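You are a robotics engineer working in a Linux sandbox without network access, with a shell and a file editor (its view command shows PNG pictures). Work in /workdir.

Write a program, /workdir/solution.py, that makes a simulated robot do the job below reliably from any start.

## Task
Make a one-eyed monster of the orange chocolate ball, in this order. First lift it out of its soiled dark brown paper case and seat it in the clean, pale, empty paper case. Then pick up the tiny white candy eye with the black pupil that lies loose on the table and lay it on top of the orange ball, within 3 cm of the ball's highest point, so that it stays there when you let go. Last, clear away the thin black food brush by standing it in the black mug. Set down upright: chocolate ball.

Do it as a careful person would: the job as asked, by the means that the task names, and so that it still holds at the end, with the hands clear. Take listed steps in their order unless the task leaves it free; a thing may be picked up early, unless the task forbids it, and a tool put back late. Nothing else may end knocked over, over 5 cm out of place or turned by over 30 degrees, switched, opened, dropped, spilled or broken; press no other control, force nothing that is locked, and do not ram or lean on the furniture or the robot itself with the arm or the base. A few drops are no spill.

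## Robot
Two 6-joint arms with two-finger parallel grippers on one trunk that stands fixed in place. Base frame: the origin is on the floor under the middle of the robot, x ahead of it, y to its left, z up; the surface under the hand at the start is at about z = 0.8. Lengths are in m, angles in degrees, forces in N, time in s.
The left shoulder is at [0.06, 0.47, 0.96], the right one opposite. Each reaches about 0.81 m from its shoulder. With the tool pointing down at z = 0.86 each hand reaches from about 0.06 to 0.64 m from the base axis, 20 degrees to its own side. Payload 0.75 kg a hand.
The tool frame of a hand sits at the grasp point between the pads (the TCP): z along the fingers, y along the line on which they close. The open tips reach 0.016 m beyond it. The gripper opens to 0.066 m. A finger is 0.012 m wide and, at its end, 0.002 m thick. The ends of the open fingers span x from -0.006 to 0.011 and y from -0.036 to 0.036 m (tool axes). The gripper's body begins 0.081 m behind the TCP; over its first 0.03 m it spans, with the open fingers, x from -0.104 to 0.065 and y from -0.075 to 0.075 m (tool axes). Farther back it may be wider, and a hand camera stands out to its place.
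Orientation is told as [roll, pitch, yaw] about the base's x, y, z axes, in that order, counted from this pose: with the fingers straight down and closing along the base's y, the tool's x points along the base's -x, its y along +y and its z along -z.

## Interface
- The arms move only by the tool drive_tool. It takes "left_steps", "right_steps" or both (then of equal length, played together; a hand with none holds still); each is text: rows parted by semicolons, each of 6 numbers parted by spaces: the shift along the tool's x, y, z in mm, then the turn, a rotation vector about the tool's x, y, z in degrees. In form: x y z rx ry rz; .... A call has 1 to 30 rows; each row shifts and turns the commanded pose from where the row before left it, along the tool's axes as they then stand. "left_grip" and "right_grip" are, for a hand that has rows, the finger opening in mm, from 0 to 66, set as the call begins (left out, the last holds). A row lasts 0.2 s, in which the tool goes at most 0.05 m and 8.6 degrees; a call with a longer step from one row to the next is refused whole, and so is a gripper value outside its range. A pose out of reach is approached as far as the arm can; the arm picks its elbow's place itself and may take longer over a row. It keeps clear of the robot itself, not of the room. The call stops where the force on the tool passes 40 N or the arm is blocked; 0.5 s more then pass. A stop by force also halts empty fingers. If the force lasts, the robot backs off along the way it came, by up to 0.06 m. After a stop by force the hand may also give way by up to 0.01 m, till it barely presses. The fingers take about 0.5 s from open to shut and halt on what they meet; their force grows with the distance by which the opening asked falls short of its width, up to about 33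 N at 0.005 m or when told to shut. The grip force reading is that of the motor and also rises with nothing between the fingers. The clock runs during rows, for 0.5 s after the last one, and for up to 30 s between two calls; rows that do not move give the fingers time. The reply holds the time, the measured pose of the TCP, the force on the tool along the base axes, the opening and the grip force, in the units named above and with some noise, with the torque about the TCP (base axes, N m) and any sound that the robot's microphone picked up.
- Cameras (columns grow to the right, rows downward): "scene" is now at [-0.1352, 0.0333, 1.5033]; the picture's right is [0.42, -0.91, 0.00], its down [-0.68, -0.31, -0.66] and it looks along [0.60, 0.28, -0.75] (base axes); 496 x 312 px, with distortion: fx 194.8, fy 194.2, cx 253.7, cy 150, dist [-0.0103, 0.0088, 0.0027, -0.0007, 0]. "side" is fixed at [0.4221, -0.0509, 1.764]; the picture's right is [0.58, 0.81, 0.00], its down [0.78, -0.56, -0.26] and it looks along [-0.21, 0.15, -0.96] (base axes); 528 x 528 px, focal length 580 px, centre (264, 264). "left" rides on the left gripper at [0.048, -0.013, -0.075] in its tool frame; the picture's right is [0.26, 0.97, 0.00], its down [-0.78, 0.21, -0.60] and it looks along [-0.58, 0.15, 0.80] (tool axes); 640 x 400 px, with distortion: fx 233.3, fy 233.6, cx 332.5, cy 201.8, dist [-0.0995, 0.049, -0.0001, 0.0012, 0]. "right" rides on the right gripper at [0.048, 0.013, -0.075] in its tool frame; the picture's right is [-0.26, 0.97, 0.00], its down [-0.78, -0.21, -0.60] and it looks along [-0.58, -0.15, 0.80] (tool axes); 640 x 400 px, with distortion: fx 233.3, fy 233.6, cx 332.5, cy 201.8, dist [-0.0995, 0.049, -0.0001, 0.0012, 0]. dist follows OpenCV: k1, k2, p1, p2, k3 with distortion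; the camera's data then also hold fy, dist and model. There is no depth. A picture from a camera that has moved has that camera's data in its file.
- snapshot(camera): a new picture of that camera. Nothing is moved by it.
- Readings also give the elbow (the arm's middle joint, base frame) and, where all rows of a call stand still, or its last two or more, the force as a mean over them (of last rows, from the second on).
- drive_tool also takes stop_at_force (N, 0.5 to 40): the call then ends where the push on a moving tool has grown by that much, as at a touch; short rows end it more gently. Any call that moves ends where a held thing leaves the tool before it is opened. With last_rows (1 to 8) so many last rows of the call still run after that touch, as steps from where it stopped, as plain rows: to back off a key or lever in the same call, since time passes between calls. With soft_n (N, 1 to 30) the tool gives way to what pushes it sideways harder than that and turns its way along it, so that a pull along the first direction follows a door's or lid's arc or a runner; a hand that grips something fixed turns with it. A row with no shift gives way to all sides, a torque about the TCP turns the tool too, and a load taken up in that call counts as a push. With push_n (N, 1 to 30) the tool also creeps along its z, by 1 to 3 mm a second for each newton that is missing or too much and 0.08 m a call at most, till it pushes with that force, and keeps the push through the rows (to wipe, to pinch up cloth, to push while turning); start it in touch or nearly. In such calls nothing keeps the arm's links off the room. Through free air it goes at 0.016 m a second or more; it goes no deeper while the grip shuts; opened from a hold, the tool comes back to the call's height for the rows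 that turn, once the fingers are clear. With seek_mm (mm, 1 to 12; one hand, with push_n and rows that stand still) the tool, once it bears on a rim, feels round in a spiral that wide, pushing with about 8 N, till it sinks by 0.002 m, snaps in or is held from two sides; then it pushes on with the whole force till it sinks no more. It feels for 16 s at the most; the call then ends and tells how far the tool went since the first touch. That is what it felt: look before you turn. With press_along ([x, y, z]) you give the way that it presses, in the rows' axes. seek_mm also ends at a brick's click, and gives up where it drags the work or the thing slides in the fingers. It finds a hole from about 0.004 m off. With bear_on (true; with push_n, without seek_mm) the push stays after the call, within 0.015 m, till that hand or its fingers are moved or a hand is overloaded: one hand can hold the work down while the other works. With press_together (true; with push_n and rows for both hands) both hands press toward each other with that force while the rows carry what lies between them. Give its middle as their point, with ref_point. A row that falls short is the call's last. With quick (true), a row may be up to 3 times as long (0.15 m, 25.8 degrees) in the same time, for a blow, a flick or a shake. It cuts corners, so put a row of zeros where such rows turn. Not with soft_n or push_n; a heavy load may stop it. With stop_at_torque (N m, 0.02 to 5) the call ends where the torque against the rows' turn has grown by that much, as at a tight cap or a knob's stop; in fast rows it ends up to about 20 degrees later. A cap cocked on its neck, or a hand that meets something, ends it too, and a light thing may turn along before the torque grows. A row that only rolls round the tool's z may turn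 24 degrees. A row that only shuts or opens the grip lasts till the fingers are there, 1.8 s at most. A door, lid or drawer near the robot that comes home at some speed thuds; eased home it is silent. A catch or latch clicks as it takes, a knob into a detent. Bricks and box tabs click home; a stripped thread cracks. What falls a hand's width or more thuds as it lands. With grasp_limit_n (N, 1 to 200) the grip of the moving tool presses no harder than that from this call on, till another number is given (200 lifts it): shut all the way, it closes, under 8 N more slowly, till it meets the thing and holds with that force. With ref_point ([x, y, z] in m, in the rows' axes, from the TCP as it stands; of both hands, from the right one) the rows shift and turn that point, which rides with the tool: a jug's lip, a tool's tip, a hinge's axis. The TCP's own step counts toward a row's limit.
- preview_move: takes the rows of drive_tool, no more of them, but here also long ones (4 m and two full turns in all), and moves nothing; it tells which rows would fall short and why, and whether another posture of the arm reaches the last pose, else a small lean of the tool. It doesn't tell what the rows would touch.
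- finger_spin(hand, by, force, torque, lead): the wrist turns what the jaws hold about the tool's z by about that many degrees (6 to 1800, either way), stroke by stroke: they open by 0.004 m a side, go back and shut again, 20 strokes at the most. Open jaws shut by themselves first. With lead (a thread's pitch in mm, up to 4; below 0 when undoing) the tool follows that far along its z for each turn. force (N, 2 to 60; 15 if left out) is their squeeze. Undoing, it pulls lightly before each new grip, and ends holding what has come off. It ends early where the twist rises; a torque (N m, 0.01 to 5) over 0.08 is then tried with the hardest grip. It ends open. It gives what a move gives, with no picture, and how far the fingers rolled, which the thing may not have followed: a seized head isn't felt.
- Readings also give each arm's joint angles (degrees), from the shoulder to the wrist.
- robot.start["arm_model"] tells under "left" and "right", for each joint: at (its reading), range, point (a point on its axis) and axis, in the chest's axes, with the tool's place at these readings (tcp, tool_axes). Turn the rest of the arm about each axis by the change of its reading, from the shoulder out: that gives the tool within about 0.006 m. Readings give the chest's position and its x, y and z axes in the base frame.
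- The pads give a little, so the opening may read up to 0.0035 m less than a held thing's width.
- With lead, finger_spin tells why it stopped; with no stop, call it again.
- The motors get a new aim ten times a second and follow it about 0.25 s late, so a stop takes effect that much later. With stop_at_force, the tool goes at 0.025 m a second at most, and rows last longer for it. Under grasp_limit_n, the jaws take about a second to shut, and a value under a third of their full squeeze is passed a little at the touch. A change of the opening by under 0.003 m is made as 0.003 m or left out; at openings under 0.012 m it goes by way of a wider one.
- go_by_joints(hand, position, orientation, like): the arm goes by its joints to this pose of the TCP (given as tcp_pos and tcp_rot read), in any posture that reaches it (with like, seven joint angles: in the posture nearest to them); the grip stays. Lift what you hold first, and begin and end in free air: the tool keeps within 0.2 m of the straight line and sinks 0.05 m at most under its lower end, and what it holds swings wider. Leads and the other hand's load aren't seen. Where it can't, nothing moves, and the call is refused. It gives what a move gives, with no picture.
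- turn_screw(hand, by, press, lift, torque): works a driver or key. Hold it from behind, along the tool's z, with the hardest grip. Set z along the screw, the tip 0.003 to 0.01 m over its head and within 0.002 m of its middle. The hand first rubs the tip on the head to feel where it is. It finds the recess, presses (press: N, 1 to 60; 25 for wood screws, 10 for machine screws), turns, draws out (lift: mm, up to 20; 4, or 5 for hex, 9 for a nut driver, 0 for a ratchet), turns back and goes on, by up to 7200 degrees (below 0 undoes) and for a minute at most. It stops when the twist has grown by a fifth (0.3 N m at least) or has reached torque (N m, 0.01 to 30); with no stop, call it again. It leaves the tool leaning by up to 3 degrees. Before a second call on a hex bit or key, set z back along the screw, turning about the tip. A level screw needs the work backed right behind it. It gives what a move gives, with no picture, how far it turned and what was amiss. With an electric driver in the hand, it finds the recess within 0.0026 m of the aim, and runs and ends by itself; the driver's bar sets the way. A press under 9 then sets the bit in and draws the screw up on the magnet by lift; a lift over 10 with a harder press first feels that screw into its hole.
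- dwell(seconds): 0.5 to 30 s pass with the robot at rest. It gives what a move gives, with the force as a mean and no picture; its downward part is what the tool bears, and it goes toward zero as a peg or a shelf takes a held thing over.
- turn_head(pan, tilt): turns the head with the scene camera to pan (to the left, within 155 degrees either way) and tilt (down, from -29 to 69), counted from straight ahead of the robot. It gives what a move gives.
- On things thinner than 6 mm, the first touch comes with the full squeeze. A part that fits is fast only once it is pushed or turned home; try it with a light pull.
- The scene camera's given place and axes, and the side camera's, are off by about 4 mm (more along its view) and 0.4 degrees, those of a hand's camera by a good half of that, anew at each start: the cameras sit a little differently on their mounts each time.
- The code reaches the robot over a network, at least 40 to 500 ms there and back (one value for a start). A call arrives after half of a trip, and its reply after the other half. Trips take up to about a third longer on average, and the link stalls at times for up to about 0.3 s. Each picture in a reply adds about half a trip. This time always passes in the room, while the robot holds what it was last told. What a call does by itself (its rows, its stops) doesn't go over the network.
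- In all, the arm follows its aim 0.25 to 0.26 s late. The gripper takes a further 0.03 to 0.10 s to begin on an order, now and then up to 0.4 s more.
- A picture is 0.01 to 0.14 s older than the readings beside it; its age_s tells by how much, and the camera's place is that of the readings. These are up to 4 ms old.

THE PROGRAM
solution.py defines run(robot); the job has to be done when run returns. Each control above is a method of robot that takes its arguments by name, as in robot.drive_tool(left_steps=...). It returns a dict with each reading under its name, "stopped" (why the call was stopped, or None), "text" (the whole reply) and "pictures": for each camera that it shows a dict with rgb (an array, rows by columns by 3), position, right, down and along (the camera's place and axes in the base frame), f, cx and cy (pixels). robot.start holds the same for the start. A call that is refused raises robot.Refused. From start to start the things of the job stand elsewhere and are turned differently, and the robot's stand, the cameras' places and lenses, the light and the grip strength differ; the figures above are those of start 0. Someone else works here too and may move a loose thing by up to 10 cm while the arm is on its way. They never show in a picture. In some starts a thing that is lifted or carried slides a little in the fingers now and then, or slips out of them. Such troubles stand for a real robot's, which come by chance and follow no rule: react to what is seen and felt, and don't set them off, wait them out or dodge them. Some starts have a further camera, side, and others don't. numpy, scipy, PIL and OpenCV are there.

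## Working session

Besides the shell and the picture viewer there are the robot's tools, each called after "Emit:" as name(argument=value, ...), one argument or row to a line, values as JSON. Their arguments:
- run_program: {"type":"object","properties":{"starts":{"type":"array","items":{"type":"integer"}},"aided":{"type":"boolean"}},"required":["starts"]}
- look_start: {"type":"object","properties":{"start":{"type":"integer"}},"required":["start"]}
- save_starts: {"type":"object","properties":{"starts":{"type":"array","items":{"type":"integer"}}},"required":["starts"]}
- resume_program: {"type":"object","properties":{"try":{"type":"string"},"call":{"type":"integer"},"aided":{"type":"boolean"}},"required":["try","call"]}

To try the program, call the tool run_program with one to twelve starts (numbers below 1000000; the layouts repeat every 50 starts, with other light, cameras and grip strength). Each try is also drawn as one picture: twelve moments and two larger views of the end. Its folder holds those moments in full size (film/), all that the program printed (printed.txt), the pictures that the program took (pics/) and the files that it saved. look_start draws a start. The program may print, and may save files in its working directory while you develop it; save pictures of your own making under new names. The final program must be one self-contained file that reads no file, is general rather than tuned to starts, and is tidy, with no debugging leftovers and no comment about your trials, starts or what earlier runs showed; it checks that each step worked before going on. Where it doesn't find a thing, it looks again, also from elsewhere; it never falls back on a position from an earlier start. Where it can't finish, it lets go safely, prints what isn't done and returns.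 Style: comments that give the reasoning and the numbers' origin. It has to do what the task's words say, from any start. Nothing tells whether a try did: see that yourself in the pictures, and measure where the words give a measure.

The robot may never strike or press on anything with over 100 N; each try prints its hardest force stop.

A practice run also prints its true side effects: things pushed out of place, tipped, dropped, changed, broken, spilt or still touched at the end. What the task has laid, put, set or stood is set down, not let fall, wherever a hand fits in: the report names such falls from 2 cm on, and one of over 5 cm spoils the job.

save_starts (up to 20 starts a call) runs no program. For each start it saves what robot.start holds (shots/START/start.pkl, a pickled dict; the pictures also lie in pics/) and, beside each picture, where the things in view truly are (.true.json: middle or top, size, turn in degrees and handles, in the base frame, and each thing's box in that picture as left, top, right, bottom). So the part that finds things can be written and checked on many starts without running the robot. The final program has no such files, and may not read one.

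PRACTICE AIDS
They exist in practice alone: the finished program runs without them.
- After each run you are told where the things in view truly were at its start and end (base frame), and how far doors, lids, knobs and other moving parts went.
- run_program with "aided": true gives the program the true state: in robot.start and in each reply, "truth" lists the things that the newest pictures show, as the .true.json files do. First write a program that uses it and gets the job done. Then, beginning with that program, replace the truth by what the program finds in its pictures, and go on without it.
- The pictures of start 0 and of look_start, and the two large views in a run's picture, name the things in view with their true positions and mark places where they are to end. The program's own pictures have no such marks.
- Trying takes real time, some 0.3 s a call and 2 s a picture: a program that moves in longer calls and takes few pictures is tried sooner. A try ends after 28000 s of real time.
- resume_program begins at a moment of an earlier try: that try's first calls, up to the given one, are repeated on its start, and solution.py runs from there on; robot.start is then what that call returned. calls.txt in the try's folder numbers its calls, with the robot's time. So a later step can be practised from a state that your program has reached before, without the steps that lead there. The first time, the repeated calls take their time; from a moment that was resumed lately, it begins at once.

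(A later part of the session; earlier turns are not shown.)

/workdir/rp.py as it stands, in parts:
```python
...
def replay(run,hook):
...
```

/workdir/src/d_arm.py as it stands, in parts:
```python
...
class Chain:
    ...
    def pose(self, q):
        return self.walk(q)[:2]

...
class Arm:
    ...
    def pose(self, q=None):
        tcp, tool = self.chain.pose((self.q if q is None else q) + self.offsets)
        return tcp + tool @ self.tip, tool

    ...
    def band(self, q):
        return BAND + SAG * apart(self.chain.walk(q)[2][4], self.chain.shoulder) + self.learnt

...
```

View /workdir/pics/a.png

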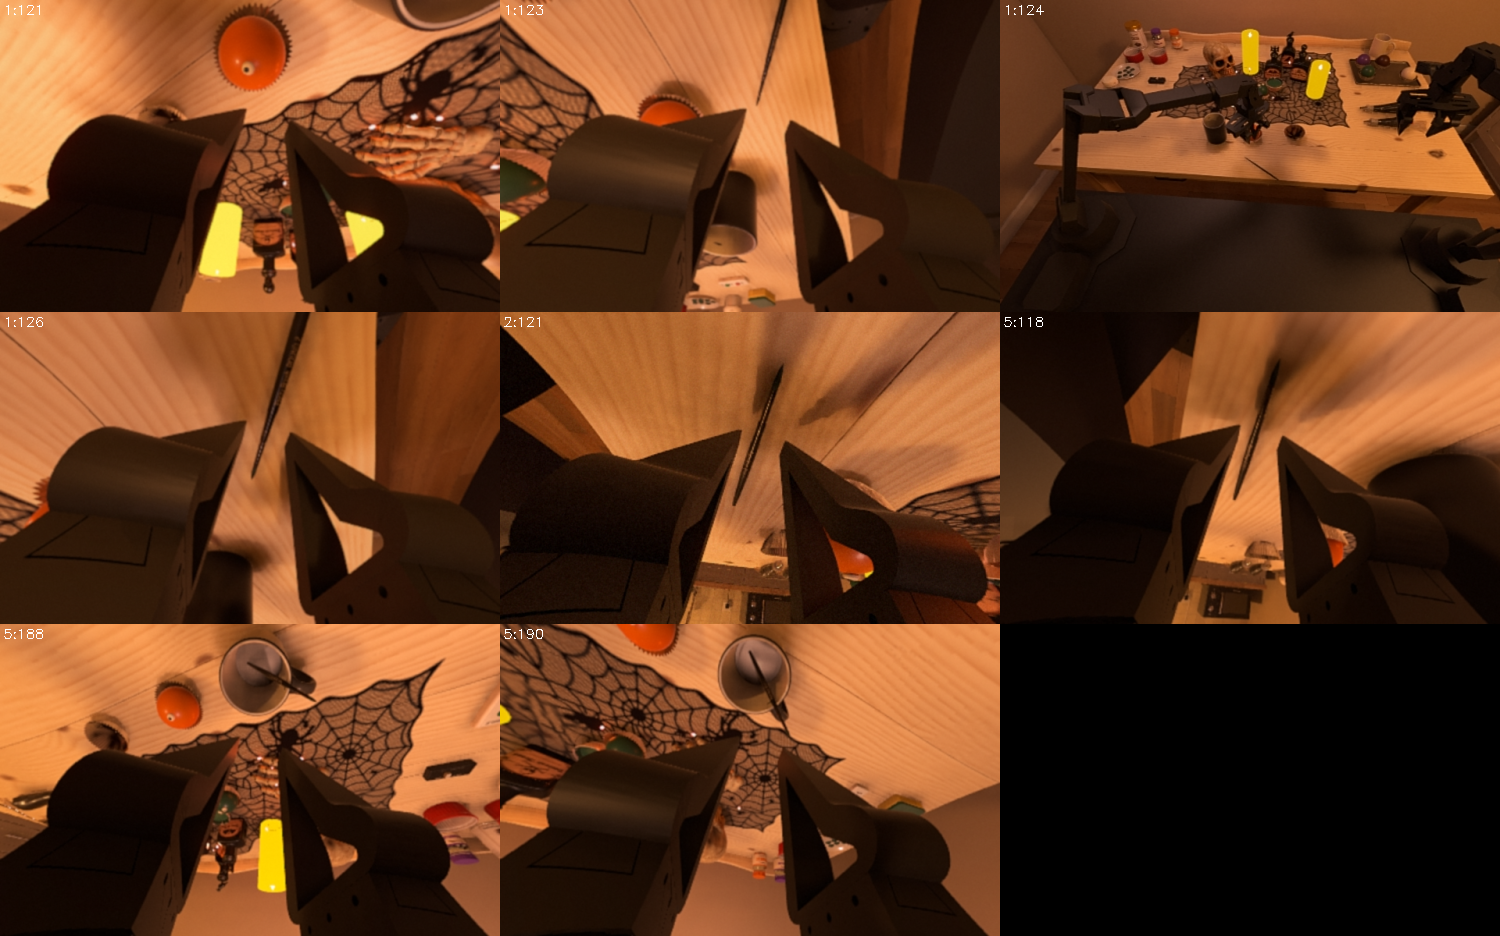

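```bash
cd /workdir; awk '$1>=74 && $1<=104' runs/013_start4/out.txt | cut -c1-100; python lg.py 013_start4 73 140 | cut -c1-190
```

```text
 74 # sight mug []
 74 # mug contrast 0.8988462618167111
 76 # sight eye [array([-0.48, -0.06,  0.  ])]
 80 # touch [-0.85 -0.09  7.21]
 81 # touch [-0.6  -0.83  7.5 ]
 82 # eye miss [ 4.8  -0.12 -0.85] 807.4952889643813 0.36343735456466675
 86 # touch [-0.33  1.3   1.32]
 87 # touch [-0.4   1.3  -0.89]
 88 # touch [-0.36  1.1  -2.59]
 89 # touch [-1.39  1.2  -5.57]
 90 # touch [-1.28  1.23 -7.08]
 91 # touch [-1.27  1.11 -7.08]
 92 # touch [-1.17  1.12 -7.17]
 93 # eye miss [-6.34  1.64  1.12] 800.3212190371942 0.42849865555763245
 99 # touch [-0.33  2.97 -0.29]
100 # touch [-0.33  2.97 -0.29]
101 # eye miss [-2.13 -1.32  0.37] 800.0325413712471 0.2941479980945587
104 # grip eye 0.0 25.9
75 159.0 l 12 [322.2 -18.  829.8] F [-6.3 13.5  2.3] o 24.2 0.2    
77 161.2 l 4 [322.8 -18.5 824.6] F [ 1.4 -2.7  5.7] o 24.2 0.0    
78 162.9 l 4 [323.1 -17.8 824.8] F [  9.2 -20.4  -5.5] o 24.2 0.1    
79 164.6 l 4 [321.6 -17.4 825.3] F [ 10.5 -18.8  -4.3] o 24.2 0.1    
80 166.1 l 3 [321.1 -17.4 824.9] F [ 10.  -19.1  -3.4] o 24.2 0.2    
81 167.6 l 3 [321.3 -18.1 825.2] F [ 5.9 -9.6 -2.5] o 24.2 0.0    
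83 170.0 l 5 [321.3 -18.9 835. ] F [ 0.5 -0.5 -8. ] o 24.2 0.0    
84 171.6 l 4 [319.2 -14.2 833.3] F [  9.6 -19.3  -3.6] o 24.2 0.0    
85 173.5 l 5 [318.7 -12.6 828.5] F [ 2.  -3.3  5.1] o 24.2 0.0    
86 175.0 l 3 [318.6 -12.7 826.5] F [ 2.6 -3.8  5.4] o 24.2 0.0    
87 176.5 l 3 [318.5 -12.7 824.3] F [ 1.7 -1.4  5.8] o 24.2 0.0    
88 178.0 l 3 [318.5 -12.9 822.6] F [ 1.9 -2.9  4.9] o 24.2 0.0    
89 179.4 l 3 [317.5 -12.8 819.6] F [-0.3 -0.7  4.4] o 24.2 0.0    
90 180.9 l 3 [317.6 -12.8 818.1] F [ 0.4 -1.4  6.3] o 24.2 0.2    
91 182.4 l 3 [317.6 -12.9 818.1] F [-1.5 -0.4  9.8] o 24.2 0.0    
92 183.8 l 3 [317.7 -12.9 818. ] F [-0.5  0.4 12.2] o 24.2 0.1    
94 186.2 l 5 [317.9 -12.5 828. ] F [ 0.2 -2.  -9.3] o 24.2 0.1    
95 187.9 l 4 [322.2 -16.2 826.6] F [-10.2  17.6   0.8] o 24.2 0.2    
96 189.5 l 4 [322.4 -16.3 826.7] F [-9.2 17.  -0.4] o 24.2 0.0    
97 191.2 l 4 [323.1 -17.9 826.2] F [-9.9 19.   0.8] o 24.2 0.1    
98 193.1 l 5 [322.  -15.  819.2] F [ 1.1 -4.4  5.7] o 24.2 0.0    
99 194.6 l 3 [322.  -14.8 817.7] F [-0.3  0.5  8.6] o 24.2 0.2    
100 196.0 l 3 [322.  -14.8 817.7] F [-0.2 -0.4 10.2] o 24.2 0.1    
102 198.6 l 5 [322.5 -14.1 827.1] F [ 1.2 -2.7 -8. ] o 24.2 0.1    
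103 199.9 l 2 [321.7 -14.1 826.4] F [  6.9 -14.6  -1.2] o 24.2 0.0    
104 202.6 l 4 [322.4 -13.  826.5] F [  5.3 -10.2  -0.5] o 0.0 25.9 0   
105 203.8 l 2 [322.7 -12.8 826. ] F [  6.3 -14.1  -0.6] o 0.0 25.5    
106 205.8 l 4 [322.8 -11.9 825.7] F [-0.4  1.1 -2.4] o 23.9 0.0 24   
107 208.9 l 11 [323.7 -12.3 872. ] F [-1.1  1.5 -7.8] o 23.9 0.1    
108 210.0 r 1 [ 308.9 -361.7 1064.3] F [-1.8 -2.   3. ] o 66.0 0.0    
109 215.5 l 23 [ 302.4  450.  1060.5] F [11.1 -3.2  4.6] o 23.9 0.0    
110 216.6 l 1 [ 303.3  453.1 1060.2] F [-10.    0.1  -8. ] o 23.9 0.0    
111 220.7 r 16 [333.  -30.  974.3] F [ -7.8 -15.5  -3.5] o 66.0 0.0    
113 226.6 r 16 [ 311.2 -359.3 1066.4] F [10.3  6.7  4.7] o 66.0 0.2    
114 231.5 l 20 [311.8   6.1 931.6] F [-7.8 16.3 -1.2] o 23.9 0.2    
117 236.1 l 12 [322.4 -18.1 829.7] F [-8.4 15.6  2.2] o 23.9 0.1    
119 238.3 l 4 [321.2 -16.7 825.3] F [ 2.6 -3.2  5.3] o 23.9 0.1    
120 240.0 l 4 [321.5 -16.8 821.8] F [-7.4 16.4  3.2] o 23.9 0.1    
121 241.4 l 3 [322.1 -17.9 820.9] F [-3.1  4.2  4.3] o 23.9 0.1    
122 242.9 l 3 [321.8 -18.4 819.2] F [-4.4  7.9  4.1] o 23.9 0.0    
123 244.4 l 3 [321.9 -18.2 817.9] F [-4.9 10.6  6.2] o 23.9 0.2    
124 245.8 l 3 [322.5 -19.8 818. ] F [ 1.8 -3.1  7.5] o 23.9 0.1    
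126 248.2 l 5 [322.5 -20.1 827.4] F [ 1.1 -2.  -8. ] o 23.9 0.1    
127 249.9 l 4 [321.7 -17.7 827.5] F [  9.7 -18.2  -5.2] o 23.9 0.1    
128 251.6 l 4 [321.8 -17.9 827.3] F [-8.7 17.1  2. ] o 23.9 0.1    
129 253.5 l 5 [322.9 -17.5 821.4] F [ 0.5 -2.8  5.5] o 23.9 0.1    
130 255.0 l 3 [322.7 -16.9 819.6] F [-0.4  0.1  4.4] o 23.9 0.0    
131 256.5 l 3 [323.2 -17.7 817.9] F [-0.3 -3.2  8.2] o 23.9 0.0    
132 258.0 l 3 [323.3 -17.7 817.8] F [ 3.3 -7.7 10.9] o 23.9 0.0    
134 259.8 l 2 [322.7 -16.3 818. ] F [-4.8  9.5 -3.1] o 23.9 0.0    
135 262.6 l 4 [323.6 -18.7 819.7] F [  5.2 -11.6   0.3] o 8.1 20.7 0   candy eye[326 -12 802 -59   0] 
136 263.9 l 2 [323.5 -18.7 819.7] F [  5.7 -10.    0.4] o 8.1 20.1    
137 265.9 l 7 [323.3 -18.3 830.6] F [ 2.4 -4.9  1.3] o 0.0 25.9  stopped in row 4 (left hand): the held thing left the tool;   candy eye[329 -10 802 -60   0] 
138 267.5 l 3 [323.4 -18.2 830.5] F [ 1.  -4.9  1.6] o 0.0 25.2    
139 268.7 l 2 [323.  -18.5 831.5] F [-2.1  2.3 -8.4] o 0.0 25.7    
140 270.6 l 4 [324.2 -18.6 832.5] F [ 1.  -1.5 -7.6] o 23.9 0.0 24   
```

```bash
cd /workdir; cat > jl.py <<'E'
# jl.py RUN a b : joint-level aims and readings by call
import sys,numpy as np
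from rp import replay
np.set_printoptions(precision=2,suppress=True,linewidth=200,sign=' ',floatmode='fixed')
rec=[]
def hook(G,w):
    f=G['Arm'].send
    def send(self,aims,**o):
        q0,a0=self.q.copy(),self.aim.copy()
        try: f(self,aims,**o)
        finally: rec.append((w.n,self.side,a0,self.aim.copy(),q0,self.q.copy(),self.band(self.q),self.pose()[0],o))
    G['Arm'].send=send
replay(sys.argv[1],hook)
D=np.degrees
for n,s,a0,a,q0,q,b,tip,o in rec:
    if int(sys.argv[2])<=n<=int(sys.argv[3]): print(n,'da',D(a-a0)[:5],'dq',D(q-q0)[:5],'lag',D(a-q)[:5],'b',D(b[:,1:3]).T.ravel(),'z %.1f'%(1000*tip[2]))
E
python jl.py 013_start4 75 106;  python jl.py 013_start4 129 136
```

```text
75 da [  0.40  13.45  -1.92   0.27 -11.25] dq [  0.51  12.58  -1.89   0.03 -10.70] lag [ 0.06 -0.56 -0.42  0.28 -0.58] b [-2.81 -0.35 -0.88  0.03] z 813.0
77 da [-0.28  0.26  1.16  0.00 -0.65] dq [-0.06  0.53  0.09  0.07 -0.72] lag [-0.16 -0.84  0.65  0.21 -0.51] b [-2.81 -0.40 -0.77  0.03] z 807.8
78 da [ 0.00 -2.40  0.15  0.00 -0.06] dq [-0.07 -0.10  0.14  0.01 -0.01] lag [-0.10 -3.14  0.67  0.20 -0.56] b [-2.81 -0.51 -0.77  0.19] z 808.0
79 da [ 0.32  0.00  0.29  0.00 -0.58] dq [ 0.11 -0.39  0.65  0.03 -0.50] lag [ 0.12 -2.76  0.30  0.17 -0.64] b [-2.89 -0.51 -0.77  0.31] z 808.5
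80 da [ 0.00  0.18  0.08 -0.00 -0.26] dq [ 0.04 -0.10  0.30  0.01 -0.36] lag [ 0.08 -2.48  0.08  0.16 -0.54] b [-2.88 -0.51 -0.77  0.31] z 808.1
81 da [ 0.00  0.18  0.08 -0.00 -0.26] dq [ 0.02 -0.01 -0.00 -0.03 -0.19] lag [ 0.06 -2.28  0.17  0.18 -0.61] b [-2.88 -0.51 -0.77  0.31] z 808.3
83 da [ 0.00 -1.30 -1.30  0.00  1.95] dq [-0.00 -0.67 -0.81  0.19  1.55] lag [ 0.07 -2.91 -0.32 -0.01 -0.21] b [-2.89 -0.51 -0.77  0.31] z 818.2
84 da [ 0.00 -0.63  2.22 -0.28 -0.66] dq [ 0.02 -0.60  1.41 -0.17 -0.40] lag [ 0.05 -2.94  0.49 -0.11 -0.47] b [-2.87 -0.50 -0.77  0.31] z 816.5
85 da [ 0.00  2.71  0.23  0.00 -0.56] dq [ 0.04  0.08  0.87 -0.29 -0.99] lag [ 0.01 -0.31 -0.15  0.17 -0.04] b [-2.87 -0.50 -0.77  0.35] z 811.7
86 da [ 0.00  0.18  0.09 -0.00 -0.26] dq [ 0.02  0.17  0.11 -0.03 -0.30] lag [-0.01 -0.30 -0.18  0.20  0.01] b [-2.87 -0.50 -0.77  0.35] z 809.7
87 da [ 0.00  0.18  0.08 -0.00 -0.26] dq [ 0.01  0.20  0.09  0.00 -0.28] lag [-0.01 -0.32 -0.18  0.19  0.02] b [-2.87 -0.50 -0.77  0.35] z 807.5
88 da [ 0.00  0.18  0.08 -0.00 -0.26] dq [ 0.01  0.14  0.10 -0.02 -0.32] lag [-0.02 -0.28 -0.21  0.21  0.09] b [-2.87 -0.50 -0.77  0.35] z 805.8
89 da [ 0.00  0.18  0.08 -0.00 -0.26] dq [ 0.03  0.29  0.06  0.20 -0.15] lag [-0.04 -0.38 -0.19  0.00 -0.01] b [-2.87 -0.50 -0.77  0.35] z 802.8
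90 da [ 0.00  0.19  0.07 -0.00 -0.26] dq [-0.01  0.15  0.04 -0.00 -0.18] lag [-0.03 -0.35 -0.15  0.00 -0.09] b [-2.87 -0.50 -0.77  0.35] z 801.3
91 da [ 0.00  0.19  0.07 -0.00 -0.26] dq [ 0.00 -0.00  0.01  0.00 -0.04] lag [-0.03 -0.16 -0.08 -0.00 -0.31] b [-2.87 -0.50 -0.77  0.35] z 801.3
92 da [ 0.00  0.19  0.07 -0.00 -0.25] dq [-0.01  0.02 -0.01 -0.00 -0.01] lag [-0.02  0.01 -0.00 -0.00 -0.56] b [-2.87 -0.50 -0.77  0.35] z 801.2
94 da [ 0.00 -3.61 -1.09  0.00  1.89] dq [-0.05 -0.92 -0.40  0.09  1.39] lag [ 0.03 -2.69 -0.68 -0.09 -0.06] b [-2.87 -0.50 -0.77  0.35] z 811.2
95 da [-0.36  3.54 -2.21  0.00  0.96] dq [-0.19  1.06 -1.68 -0.07  0.49] lag [-0.13 -0.20 -1.22 -0.01  0.40] b [-2.90 -0.51 -0.77  0.35] z 809.8
96 da [ 0.00  0.08 -0.11  0.00  0.00] dq [-0.02  0.02 -0.06  0.01  0.03] lag [-0.12 -0.14 -1.27 -0.02  0.38] b [-2.90 -0.43 -0.88  0.35] z 809.9
97 da [ 0.00  0.07 -0.10  0.00  0.00] dq [ 0.01  0.37 -0.60  0.00  0.22] lag [-0.13 -0.45 -0.77 -0.03  0.16] b [-2.91 -0.36 -0.98  0.35] z 809.4
98 da [ 0.00  0.33  1.50  0.00 -1.15] dq [-0.08  0.12  1.22  0.10 -1.21] lag [-0.05 -0.23 -0.50 -0.12  0.22] b [-2.90 -0.38 -0.93  0.35] z 802.4
99 da [ 0.00  0.18  0.08 -0.00 -0.25] dq [-0.01  0.14  0.04  0.01 -0.11] lag [-0.04 -0.19 -0.46 -0.13  0.07] b [-2.90 -0.38 -0.93  0.35] z 800.9
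100 da [ 0.00  0.18  0.07 -0.00 -0.25] dq [ 0.00  0.00  0.00  0.00  0.00] lag [-0.03 -0.01 -0.39 -0.13 -0.18] b [-2.90 -0.38 -0.93  0.35] z 800.9
102 da [ 0.00 -3.61 -0.86  0.00  1.53] dq [-0.02 -1.05  0.03 -0.18  0.80] lag [-0.02 -2.57 -1.28  0.05  0.55] b [-2.89 -0.38 -0.93  0.35] z 810.3
103 da [ 0.01  0.94  0.99 -0.01 -0.57] dq [ 0.02 -0.06  0.27  0.17 -0.30] lag [-0.03 -1.57 -0.56 -0.12  0.28] b [-2.89 -0.38 -0.93  0.35] z 809.6
104 da [ 0.00  0.00  0.00  0.00  0.00] dq [-0.05 -0.03  0.01 -0.23  0.19] lag [ 0.02 -1.54 -0.57  0.11  0.09] b [-2.89 -0.38 -0.93  0.35] z 809.7
105 da [-0.02 -0.09  0.29 -0.07 -0.11] dq [-0.04 -0.03  0.19 -0.01 -0.28] lag [ 0.03 -1.60 -0.48  0.05  0.26] b [-2.88 -0.38 -0.93  0.35] z 809.2
106 da [ 0.00  0.00  0.00  0.00  0.00] dq [-0.07  0.03 -0.03  0.06  0.24] lag [ 0.10 -1.62 -0.45 -0.01  0.01] b [-2.89 -0.38 -0.93  0.35] z 808.9
129 da [-0.28  0.38  0.97  0.00 -0.80] dq [-0.16  0.63  0.03  0.11 -0.53] lag [-0.14 -0.51  0.14  0.04 -0.33] b [-2.70 -0.35 -0.84 -0.06] z 804.6
130 da [ 0.00  0.18  0.08 -0.00 -0.26] dq [-0.01  0.15  0.08 -0.01 -0.06] lag [-0.13 -0.48  0.15  0.05 -0.52] b [-2.70 -0.35 -0.84 -0.06] z 802.8
131 da [ 0.00  0.18  0.08 -0.00 -0.25] dq [-0.02  0.19  0.02  0.04 -0.44] lag [-0.10 -0.49  0.20  0.01 -0.33] b [-2.70 -0.35 -0.84 -0.06] z 801.1
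132 da [ 0.00  0.18  0.07 -0.00 -0.25] dq [-0.02 -0.00  0.03  0.05 -0.06] lag [-0.07 -0.31  0.25 -0.04 -0.53] b [-2.70 -0.35 -0.84 -0.06] z 801.0
134 da [ 0.02 -1.22 -0.70  0.08  0.62] dq [-0.00 -0.05 -0.01 -0.01  0.49] lag [-0.05 -1.47 -0.44  0.06 -0.40] b [-2.70 -0.35 -0.84 -0.06] z 801.2
135 da [ 0.00  0.00  0.00  0.00  0.00] dq [ 0.05 -0.01 -0.26 -0.06 -0.31] lag [-0.10 -1.46 -0.18  0.12 -0.09] b [-2.70 -0.35 -0.84 -0.06] z 802.9
136 da [ 0.00  0.00  0.00  0.00  0.00] dq [ 0.01 -0.02  0.04  0.00 -0.03] lag [-0.10 -1.44 -0.22  0.12 -0.06] b [-2.70 -0.35 -0.84 -0.06] z 802.9
```

```bash
cd /workdir && ls && wc -l src/*.py && cat build.sh dev.sh ed.py && cat src/a_head.py src/b_const.py src/c_view.py
```

```text
allv.py
build.sh
caserows.pkl
common.py
dev.sh
e1.py
ed.py
fing.py
fing2.py
fingfit.pkl
jl.py
lg.py
lib.py
map.npy
mont.py
mugrows.pkl
offl.py
old
pics
plot.py
pm.py
poses.pkl
pv.py
pw.py
rp.py
runs
shots
solution.py
src
start0
t1.py
t10.py
t11.py
t12.py
t13.py
t14.py
t15.py
t16.py
t17.py
t18.py
t19.py
t2.py
t20.py
t21.py
t22.py
t23.py
t24.py
t25.py
t26.py
t27.py
t28.py
t29.py
t3.py
t30.py
t31.py
t4.py
t5.py
t6.py
t7.py
t8.py
t9.py
tmap.py
vis0.py
x1.py
   17 src/a_head.py
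  100 src/b_const.py
  119 src/c_view.py
  290 src/d_arm.py
  140 src/e_cal.py
   74 src/f1_ball.py
   32 src/f2_eye.py
  134 src/f3_case.py
   82 src/f4_brush.py
  111 src/g_room.py
  264 src/h_work.py
  327 src/i_job.py
   49 src/z_dev.py
 1739 total
#!/bin/bash
# usage: build.sh [extra dev files]
cd /workdir
cat $(ls src/[a-y]_*.py src/[a-y][0-9]_*.py | LC_ALL=C sort) > lib.py
[ "$1" = lib ] || cat lib.py "$@" > solution.py
#!/bin/bash
# dev.sh [try call [experiment file]]
cd /workdir; ./build.sh src/z_dev.py $3
[ -n "$1" ] && sed -i "s/^RESUME = None/RESUME = ('$1', $2)/" solution.py
python -c "import ast;ast.parse(open('solution.py').read())"
def sub(f,a,b,n=1):
    f='/workdir/src/'+f; s=open(f).read(); assert s.count(a)>=1,(f,a); assert n==0 or s.count(a)==n,(f,a,s.count(a)); open(f,'w').write(s.replace(a,b))
def between(f,a,b,new):
    f='/workdir/src/'+f; s=open(f).read(); i=s.index(a); j=s.index(b,i) if b else len(s); open(f,'w').write(s[:i]+new+s[j:])
"""One-eyed chocolate monster: ball into the clean case, eye onto the ball, brush into the mug.

The arms' readings are off by several degrees and their joints stick, while the ball leaves
1 mm of play on either side of the open fingers. So the program first calibrates itself (each
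hand camera against its fingertips, the joints against the table's pattern), then measures every
thing from close by just before it acts, and checks each step in a new picture.

Units are m, s, N and radians, unless a name or a comment says otherwise.
"""
import collections
import itertools

import cv2
import numpy as np
from scipy.ndimage import binary_closing, grey_closing, label, map_coordinates, uniform_filter1d
from scipy.optimize import least_squares

# ---------------------------------------------------------------- sizes

TABLE = 0.8                     # height of the table top
UP = np.array([0.0, 0.0, 1.0])
BALL_R = 0.032
BALL_Z = TABLE + 0.033          # its middle, when it rests on a case's paper floor
CASE_R = 0.0385                 # middle of the pleated rim
CASE_Z = TABLE + 0.029
PLEATS = 50
EYE_H = 0.004
EYE_R = 0.0053
PUPIL_R = 0.0025
BRUSH_L = 0.153
BRUSH_Z = TABLE + 0.003         # its axis, when it lies on the table
MUG_R = 0.039
RIM_R = 0.038                   # middle of its rim
MUG_Z = TABLE + 0.095
MUG_FLOOR = TABLE + 0.007

# The part of the table in which the hands can work: x from, x to, y from, y to.
ZONE = (0.16, 0.62, -0.36, 0.50)
BACK_X, BACK_Z = 0.645, 0.96    # behind it stand the decorations, the nearest candle this high
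SAFE_Z = MUG_Z + 0.02           # fingertips at this height clear all that stands in it
MOVED = 0.012                   # two looks at a thing that hasn't been moved agree within this

# The gripper in tool axes. The fingers are wedges that end in an edge 9.7 mm long and 2.2 mm
# thick. All poses below are those of TIP, the point midway between the two edges.
TIP = np.array([0.0035, 0.0, 0.0165])
TIP_HALF = 0.0049
TIP_THICK = 0.0022
FLARE_NEAR, FLARE_FAR = 0.208, 0.354    # slopes of a wedge's sides, toward and away from the camera
FLARE_OUT, FLARE_IN = 0.406, 0.095      # slopes of its back and of its pad
FULL_OPEN = 66                          # mm


class Trouble(Exception):
    """A step did not go as planned; it can be begun anew from a fresh look."""


# ---------------------------------------------------------------- geometry

def unit(v):
    return v / np.linalg.norm(v, axis=-1, keepdims=True)


def rot(vector):
    return cv2.Rodrigues(np.asarray(vector, float))[0]


def rotvec(matrix):
    return cv2.Rodrigues(np.ascontiguousarray(matrix))[0].ravel()


def angle_about(axis, a, b):
    """The turn about a unit axis that brings a into the half plane of b."""
    return np.arctan2(axis @ np.cross(a, b), a @ b - (a @ axis) * (b @ axis))


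def heading(angle):
    return np.stack([np.cos(angle), np.sin(angle), np.zeros_like(angle)], -1)


def circle(count):
    return heading(np.arange(count) * 2 * np.pi / count)


def attitude(yaw, lean):
    """Tool axes with the jaws level and the fingers leaning from straight down toward yaw."""
    return rot(UP * yaw) @ rot([0.0, -lean, 0.0]) @ np.diag([-1.0, 1.0, -1.0])


def at_height(point, z):
    return np.array([point[0], point[1], z])


def around(point, reach):
    """The part of the zone near a point."""
    return (max(point[0] - reach, ZONE[0]), min(point[0] + reach, ZONE[1]),
            max(point[1] - reach, ZONE[2]), min(point[1] + reach, ZONE[3]))


def in_zone(points, zone):
    x, y = points[..., 0], points[..., 1]
    return (zone[0] < x) & (x < zone[1]) & (zone[2] < y) & (y < zone[3])


def apart(a, b):
    """Distance in plan; of two things with ends, the greater of the distances between them."""
    return float(np.linalg.norm((a - b)[..., :2], axis=-1).max())


def middle_of(place):
    return place.reshape(-1, 3).mean(0)


def best(options):
    """Of tuples that begin with a score, the one with the highest."""
    return max(options, key=lambda option: option[0])


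# ---------------------------------------------------------------- pictures

class View:
    """A picture with the pose and the lens of its camera."""

    def __init__(self, picture):
        self.rgb = picture["rgb"].astype(np.float32)
        self.place = np.array(picture["position"], float)
        self.axes = np.column_stack([picture["right"], picture["down"], picture["along"]])
        self.f = picture["f"]
        self.lens = np.array([[self.f, 0, picture["cx"]],
                              [0, picture.get("fy", self.f), picture["cy"]], [0, 0, 1]])
        self.dist = np.array(picture.get("dist", np.zeros(5)), float)
        self.free = np.ones(self.rgb.shape[:2], np.uint8)   # 0 where the own fingers hide the room
        self.grey = self.rgb[..., 0] + self.rgb[..., 1] + 10    # the warm light has little blue

    def pixels(self, points):
        """Where points appear; those behind the camera or far off its axis go off the picture."""
        local = (np.asarray(points) - self.place) @ self.axes
        depth = np.maximum(local[..., 2], 1e-6)
        x, y = np.clip(local[..., 0] / depth, -4, 4), np.clip(local[..., 1] / depth, -4, 4)
        k1, k2, p1, p2, k3 = self.dist
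        rr = x * x + y * y
        gain = np.where(rr < 4, 1 + rr * (k1 + rr * (k2 + rr * k3)), 9.0)
        u = x * gain + 2 * p1 * x * y + p2 * (rr + 2 * x * x)
        v = y * gain + p1 * (rr + 2 * y * y) + 2 * p2 * x * y
        return np.stack([self.lens[0, 0] * u + self.lens[0, 2],
                         self.lens[1, 1] * v + self.lens[1, 2]], -1)

    def rays(self, pixels):
        flat = cv2.undistortPointsIter(np.asarray(pixels, float).reshape(-1, 1, 2), self.lens,
                                       self.dist, None, None, (cv2.TERM_CRITERIA_COUNT, 20, 0))
        return unit(np.column_stack([flat[:, 0], np.ones(len(flat))]) @ self.axes.T)

    def on_level(self, pixels, z):
        rays = self.rays(pixels)
        return self.place + rays * (z - self.place[2]) / np.minimum(rays[:, 2:], -1e-3)

    def sample(self, image, points):
        return sample(image, self.pixels(points))

    def shows(self, points):
        pixels = self.pixels(points)
        return map_coordinates(self.free, [pixels[..., 1], pixels[..., 0]], order=0, cval=0) > 0

    def seen(self, image, points):
        """The image at those of the points that show; not a number if none does."""
        values, shown = self.sample(image, points), self.shows(points)
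        return values[shown] if shown.any() else values * np.nan

    def plan(self, image, grid):
        """The image as seen from straight above on a grid of points, and where it is valid."""
        pixels = self.pixels(grid).astype(np.float32)
        return (cv2.remap(image, pixels, None, cv2.INTER_LINEAR, borderMode=cv2.BORDER_REPLICATE),
                cv2.remap(self.free, pixels, None, cv2.INTER_NEAREST) > 0)

    def hide(self, middle, radius):
        """Blank out a ball, and 3 px round it."""
        way = middle - self.place
        first = unit(np.cross(way, self.axes[:, 1]))
        out = circle(40)[:, :2] @ [first, unit(np.cross(way, first))]
        size = np.tan(np.arcsin(radius / np.linalg.norm(way)) + 3 / self.f)
        cv2.fillPoly(self.free, [self.pixels(self.place + unit(way) + size * out).astype(np.int32)], 0)

    def wood(self, image=None):
        """The light of the bare table, which fills at least a quarter of any picture of it."""
        return np.percentile((self.grey if image is None else image)[self.free > 0], 80)

    def threads(self, middle, radius):
        """The share of a level circle's light that is lost to dark lines under 6 mm wide."""
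        points = middle + radius * circle(int(2 * np.pi * radius / 0.0005))
        grey, shown = self.sample(self.grey, points), self.shows(points)
        return np.sum(shown * (1 - grey / grey_closing(grey, 13, mode="wrap"))) / max(shown.sum(), 1)


def sample(image, pixels):
    if image.ndim == 3:
        return np.stack([sample(image[..., c], pixels) for c in range(3)], -1)
    return map_coordinates(image, [pixels[..., 1], pixels[..., 0]], order=1, mode="nearest")


def level_grid(zone, z, step):
    x, y = np.meshgrid(np.arange(zone[0], zone[1], step), np.arange(zone[2], zone[3], step),
                       indexing="ij")
    return np.stack([x, y, np.full_like(x, z)], -1)


def blur(image, sigma, valid=None):
    """Gaussian mean, over the valid pixels alone if these are given."""
    if valid is None:
        return cv2.GaussianBlur(image.astype(np.float32), (0, 0), sigma)
    return blur(image * valid, sigma) / (blur(valid, sigma) + 1e-6)


def disc(radius):
    size = 2 * int(round(radius)) + 1
    return cv2.getStructuringElement(cv2.MORPH_ELLIPSE, (size, size))


def ring(radius):
    """A kernel that holds just the rim of a disc."""
    return disc(round(radius)) - np.pad(disc(round(radius) - 1), 1)


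def peaks(score, least, gap):
    """Rows and columns of a score's local maxima, the highest first."""
    found = np.argwhere((score > least) & (score == cv2.dilate(score, disc(gap))))
    return found[np.argsort(-score[tuple(found.T)])]


def half_way(profiles, starts, span):
    """For each row, the fractional index at which a step from starts to starts + span is half done."""
    part = np.take_along_axis(profiles, (starts[:, None] + np.arange(span + 1))[..., None], 1)
    step = part[:, -2:].mean(1) - part[:, :2].mean(1)
    done = np.einsum("nkc,nc->nk", part - part[:, :2].mean(1, keepdims=True), step)
    done = np.clip(done / ((step ** 2).sum(1, keepdims=True) + 1e-6), 0, 1)
    return starts + span + 0.5 - done.sum(1)
```

```bash
cd /workdir && cat src/d_arm.py
```

```text
# ---------------------------------------------------------------- one arm

JOINTS = [0, 1, 3, 4, 5, 6]     # the third of the seven readings is a joint that this arm lacks
LEVERS = np.array([0.6, 0.6, 0.45, 0.2, 0.2, 0.08])     # roughly, from each joint to the tips
# A joint starts to move when its aim lies this far below or above it. The shoulder carries the
# arm, so its band shifts and widens with the wrist's reach, by SAG for each metre.
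BAND = np.radians([[-0.12, 0.0, -0.8, -0.1, -0.25, -0.15], [0.12, 0.4, 0.05, 0.1, 0.2, 0.15]])
SAG = np.radians([[0, -5.5, 0, 0, 0, 0], [0, -1.35, 0, 0, 0, 0]])
# The share of a miss that goes into a band. It is small since each move also scatters by 0.2 degrees.
LEARNING = np.array([0.1, 0.25, 0.25, 0.1, 0.2, 0.1])


def finger_corners(opening, depths):
    """For each finger, the corners of its cross sections at these depths behind the tips."""
    return np.array([[[x, side * (opening / 2 + y), -d] for d in depths
                      for x in (TIP_HALF + FLARE_NEAR * d, -TIP_HALF - FLARE_FAR * d)
                      for y in (0.0, TIP_THICK + FLARE_OUT * d)] for side in (-1, 1)])


class Chain:
    """The arm's kinematics, from the robot's own model. Its last three axes meet in the wrist."""

    def __init__(self, model, chest):
        self.limits = np.radians(model["range"])[JOINTS]
        self.points = np.array(model["point"])[JOINTS] + chest
        self.axes = unit(np.array(model["axis"])[JOINTS])
        self.tool = rot(rotvec(np.transpose(model["tool_axes"])))
        self.tcp = np.array(model["tcp"]) + chest
        # Restate the model for all joints at zero.
        self.tcp, self.tool, self.points, self.axes = self.walk(-np.radians(model["at"])[JOINTS])
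        self.shoulder = self.points[1]
        self.upper = self.points[2] - self.shoulder
        self.fore = self.points[4] - self.points[2]
        self.wrist = self.tool.T @ (self.points[4] - self.tcp)
        self.straight = angle_about(self.axes[2], self.fore, self.upper)

    def walk(self, q):
        turn, shift, points, axes = np.eye(3), np.zeros(3), [], []
        for point, axis, angle in zip(self.points, self.axes, q):
            points.append(turn @ point + shift)
            axes.append(turn @ axis)
            turn = turn @ rot(axis * angle)
            shift = points[-1] - turn @ point
        return turn @ self.tcp + shift, turn @ self.tool, np.array(points), np.array(axes)

    def pose(self, q):
        return self.walk(q)[:2]

    def jacobian(self, q):
        tcp, _, points, axes = self.walk(q)
        return np.vstack([np.cross(axes, tcp - points).T, axes.T])

    def solve(self, tcp, tool):
        """Joint angles with the elbow up and the wrist bent down, or None out of reach."""
        a = self.axes
        reach = tcp + tool @ self.wrist - self.shoulder
        upper, fore = np.linalg.norm(self.upper), np.linalg.norm(self.fore)
        bend = (reach @ reach - upper ** 2 - fore ** 2) / (2 * upper * fore)
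        if abs(bend) > 1:
            return None
        q = np.zeros(6)
        q[0] = angle_about(a[0], np.cross(a[1], UP), reach)
        q[2] = self.straight + np.arccos(bend)
        q[1] = angle_about(a[1], self.upper + rot(a[2] * q[2]) @ self.fore,
                           rot(-a[0] * q[0]) @ reach)
        rest = (rot(a[0] * q[0]) @ rot(a[1] * q[1]) @ rot(a[2] * q[2])).T @ tool @ self.tool.T
        q[4] = np.arccos(np.clip(a[3] @ rest @ a[5] * np.sign(a[3] @ a[5]), -1, 1))
        q[3] = angle_about(a[3], rot(a[4] * q[4]) @ a[5], rest @ a[5])
        q[5] = angle_about(a[5], a[4], (rot(a[3] * q[3]) @ rot(a[4] * q[4])).T @ rest @ a[4])
        return q


class Arm:
    """One arm with its camera. Joint angles here are readings; poses are calibrated ones."""

    def __init__(self, robot, side):
        self.robot, self.side = robot, side
        self.sign = 1 if side == "left" else -1
        start = robot.start
        self.chain = Chain(start["arm_model"][side], np.array(start["chest position"]))
        self.offsets = np.zeros(6)      # true joint angles less their readings
        self.tip = TIP.copy()           # the fingertips' true place on the wrist
        self.learnt = np.zeros((2, 6))  # what free moves have shown about the friction bands
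        self.take(start)
        self.aim = self.q.copy()
        self.mm = FULL_OPEN             # the opening last asked for
        self.load = np.empty((0, 3))    # points of what it holds, from the tips in tool axes
        view = View(start["pictures"][side])
        tcp, tool = self.chain.pose(self.q)
        self.lens_place = tool.T @ (view.place - tcp) - TIP     # the camera, seen from the tips
        self.lens_axes = rot(rotvec(tool.T @ view.axes))

    def take(self, reply):
        """Note a reply's readings. The TCP is read finer than the joints, so it refines them."""
        q = np.radians(reply[self.side + "_joint angles"])[JOINTS]
        roll, pitch, yaw = np.radians(reply[self.side + "_tcp_rot"])
        tool = rot(UP * yaw) @ rot([0, pitch, 0]) @ rot([roll, 0, 0]) @ attitude(0, 0)
        tcp, rough = self.chain.pose(q)
        miss = np.r_[reply[self.side + "_tcp_pos"] - tcp, rotvec(tool @ rough.T)]
        # Weights are one over the readings' steps: 0.1 mm, 0.1 degrees.
        weight = np.repeat([1e4, 573.0], 3)
        rows = np.vstack([self.chain.jacobian(q) * weight[:, None], np.eye(6) * 573.0])
        self.q = q + np.linalg.lstsq(rows, np.r_[miss * weight, np.zeros(6)], rcond=None)[0]
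        self.opening = reply[self.side + "_opening"]
        self.squeeze = reply[self.side + "_finger_force"]

    def pose(self, q=None):
        tcp, tool = self.chain.pose((self.q if q is None else q) + self.offsets)
        return tcp + tool @ self.tip, tool

    def joints(self, tip, tool):
        """Readings at which the fingertips have this pose, or None if the arm can't take it well."""
        q = self.chain.solve(tip - tool @ self.tip, tool)
        if q is None:
            return None
        q = q - self.offsets
        return q if self.leeway(q) > 0 else None

    def leeway(self, q):
        """How far the joints are from their stops and from a stretched elbow or a straight wrist.

        4 degrees are kept in hand at the stops for the friction bands; near the two singular
        postures small steps of the tool would take large ones of the joints.
        """
        limits = self.chain.limits
        return min((q - limits[:, 0]).min() - np.radians(4), (limits[:, 1] - q).min() - np.radians(4),
                   q[2] - self.chain.straight - np.radians(14), q[4] - np.radians(12))

    def bearing(self, point):
        """The yaw at which the hand points away from its shoulder."""
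        return np.arctan2(*(point - self.chain.shoulder)[1::-1])

    # ------------------------------------------------------------ motion

    def jump(self, q):
        """Go through free air by the joints. This also tells where the aim is after a stop."""
        tcp, tool = self.chain.pose(q)
        turn = tool @ attitude(0, 0).T
        angles = [np.arctan2(turn[2, 1], turn[2, 2]), -np.arcsin(turn[2, 0]),
                  np.arctan2(turn[1, 0], turn[0, 0])]
        self.take(self.robot.go_by_joints(
            hand=self.side, position=tcp.tolist(), orientation=np.degrees(angles).tolist(),
            like=np.degrees(np.insert(q, 2, 0.0)).tolist()))
        self.aim = q.copy()

    def send(self, aims, **options):
        """Play joint aims as rows of drive_tool, which allows 30 rows of 50 mm and 8.6 degrees."""
        rows, aim = [], self.aim
        tcp, tool = self.chain.pose(aim)
        for goal in aims:
            end, end_tool = self.chain.pose(goal)
            parts = int(max(np.linalg.norm(end - tcp) / 0.045,
                            np.linalg.norm(rotvec(tool.T @ end_tool)) / np.radians(7.8))) + 1
            for q in np.linspace(aim, goal, parts + 1)[1:]:
                end, end_tool = self.chain.pose(q)
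                row = np.r_[tool.T @ (end - tcp) * 1000, np.degrees(rotvec(tool.T @ end_tool))]
                rows.append((" ".join("%.4f" % value for value in row), q))
                tcp, tool = end, end_tool
            aim = goal
        for first in range(0, len(rows), 30):
            part = rows[first:first + 30]
            reply = self.robot.drive_tool(
                **{self.side + "_steps": "; ".join(text for text, _ in part)}, **options)
            self.take(reply)
            self.aim = part[-1][1].copy()
            if reply["stopped"]:
                self.aim = self.q.copy()
                raise Trouble("the %s arm was stopped: %s" % (self.side, reply["stopped"]))

    def band(self, q):
        return BAND + SAG * apart(self.chain.walk(q)[2][4], self.chain.shoulder) + self.learnt

    def follow(self, path, free=True):
        """Go along joint waypoints, one a row, with each joint's aim led by its friction band.

        With free false the hand may touch something, so nothing is learnt about the bands.
        """
        last, lead, aims = self.q, self.aim - self.q, []
        way = np.zeros(6, int)
        for q in path:
            # A step that moves the tips by under 0.5 mm isn't worth crossing a band for.
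            moving = np.abs(q - last) * LEVERS > 0.0005
            way = np.where(moving, np.sign(q - last), way).astype(int)
            lead = np.choose(way + 1, [self.band(q)[0], lead, self.band(q)[1]])
            if not aims:
                aims.append(last + lead)    # take up the slack first, so that all start together
            last = np.where(moving, q, last)
            aims.append(last + lead)
        self.send(aims + aims[-1:] * 2)     # two still rows let the joints come to rest
        if free:
            miss = np.clip(last - self.q, -np.radians(1), np.radians(1))
            self.learnt += LEARNING * miss * [way < 0, way > 0]

    def line(self, tip, tool, step):
        """Joint waypoints for a straight move of the fingertips, step apart."""
        here, now = self.pose()
        turn = rotvec(tool @ now.T)
        count = int(max(np.linalg.norm(tip - here) / step, np.linalg.norm(turn) / np.radians(6))) + 1
        path = []
        for part in np.arange(1, count + 1) / count:
            turned = rot(turn * part) @ now
            q = self.chain.solve(here + (tip - here) * part - turned @ self.tip, turned)
            if q is None or self.leeway(q - self.offsets) < -np.radians(3.5):
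                raise Trouble("the %s arm can't go straight there" % self.side)
            path.append(q - self.offsets)
        return path

    def slide(self, tip, tool=None, step=0.012, within=None, free=True):
        """Move straight; with within, correct until the fingertips are that near."""
        tool = self.pose()[1] if tool is None else tool
        self.follow(self.line(tip, tool, step), free)
        for _ in range(3 if within else 0):
            if np.linalg.norm(self.pose()[0] - tip) < within:
                break
            self.follow(self.line(tip, tool, step), free)

    def lower(self, tip, tool, past=0.012):
        """Go down to 4 mm above tip, then 2 mm at a time to past below it; True if held up before.

        On the way down each joint rides on its band's edge, so in free air it follows such a step
        to 0.5 mm, and a lag of 2 mm is a touch. The arm is so soft that this presses with 2 to 3 N.
        """
        self.slide(tip + 0.004 * UP, tool, step=0.004, free=False)
        asked = self.pose()[0][2]
        for _ in range(12):
            here, now = self.pose()
            step = min(here[2] - tip[2] + past, 0.002)
            if step < 0.0005:
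                break
            self.send([self.aim + self.line(here - step * UP, now, 1)[-1] - self.q] * 3)
            asked -= step
            print("# touch", 1000 * (self.pose()[0] - tip))  # DEV
            if self.pose()[0][2] > max(asked + 0.002, here[2] - 0.001):
                return True
        return False

    def rise(self, height):
        """Go straight up, slowly and without learning: the fingers may be touching something."""
        self.slide(self.pose()[0] + height * UP, step=0.006, free=False)

    def grip(self, mm, newtons=200):
        """Set the opening, and wait until the jaws stand still.

        First the aims go to the middle of their bands: fingers that press on the table would
        drag and jolt, and a hand that presses on what it lets go would sink.
        """
        self.send([self.q + self.band(self.q).mean(0)] * 2)
        self.mm = mm
        self.send([self.aim] * 4, **{self.side + "_grip": mm, "grasp_limit_n": newtons})
        for _ in range(5):
            before = self.opening
            if abs(before - mm / 1000) < 0.001:
                break
            self.send([self.aim] * 2)
            if abs(self.opening - before) < 0.0003:
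                break

    # ------------------------------------------------------------ the hand camera

    def mount(self, view, q):
        tip, tool = self.pose(q)
        view.place, view.axes = tip + tool @ self.lens_place, tool @ self.lens_axes

    def look(self):
        view = View(self.robot.snapshot(camera=self.side)["pictures"][self.side])
        view.arm, view.q, view.opening = self, self.q.copy(), self.opening
        self.mount(view, self.q)
        self.mask_fingers(view)
        return view

    def mask_links(self, view):
        """Blank out the arm in the head's picture: its links are 60 mm thick, its hand 110 mm."""
        _, shoulder, elbow, _, wrist, _ = self.chain.walk(self.q + self.offsets)[2]
        tip, tool = self.pose()
        for first, last, radius in ((shoulder, elbow, 0.03), (elbow, wrist, 0.03),
                                    (wrist, tip - 0.05 * tool[:, 2], 0.055)):
            for point in np.linspace(first, last, 14):
                view.hide(point, radius)

    def mask_fingers(self, view):
        """Blank out the fingers, as far back as the camera sees them."""
        tip, tool = self.pose(view.q)
        view.free[:] = 1
        for corners in finger_corners(view.opening, (0.0, 0.08)):
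            edges = np.linspace(corners[:, None], corners[None], 9).reshape(-1, 3)
            pixels = np.clip(view.pixels(tip + edges @ tool.T), -2000, 2000)
            cv2.fillConvexPoly(view.free, cv2.convexHull(pixels.astype(np.int32)), 0)
        view.free = cv2.erode(view.free, disc(4))
```

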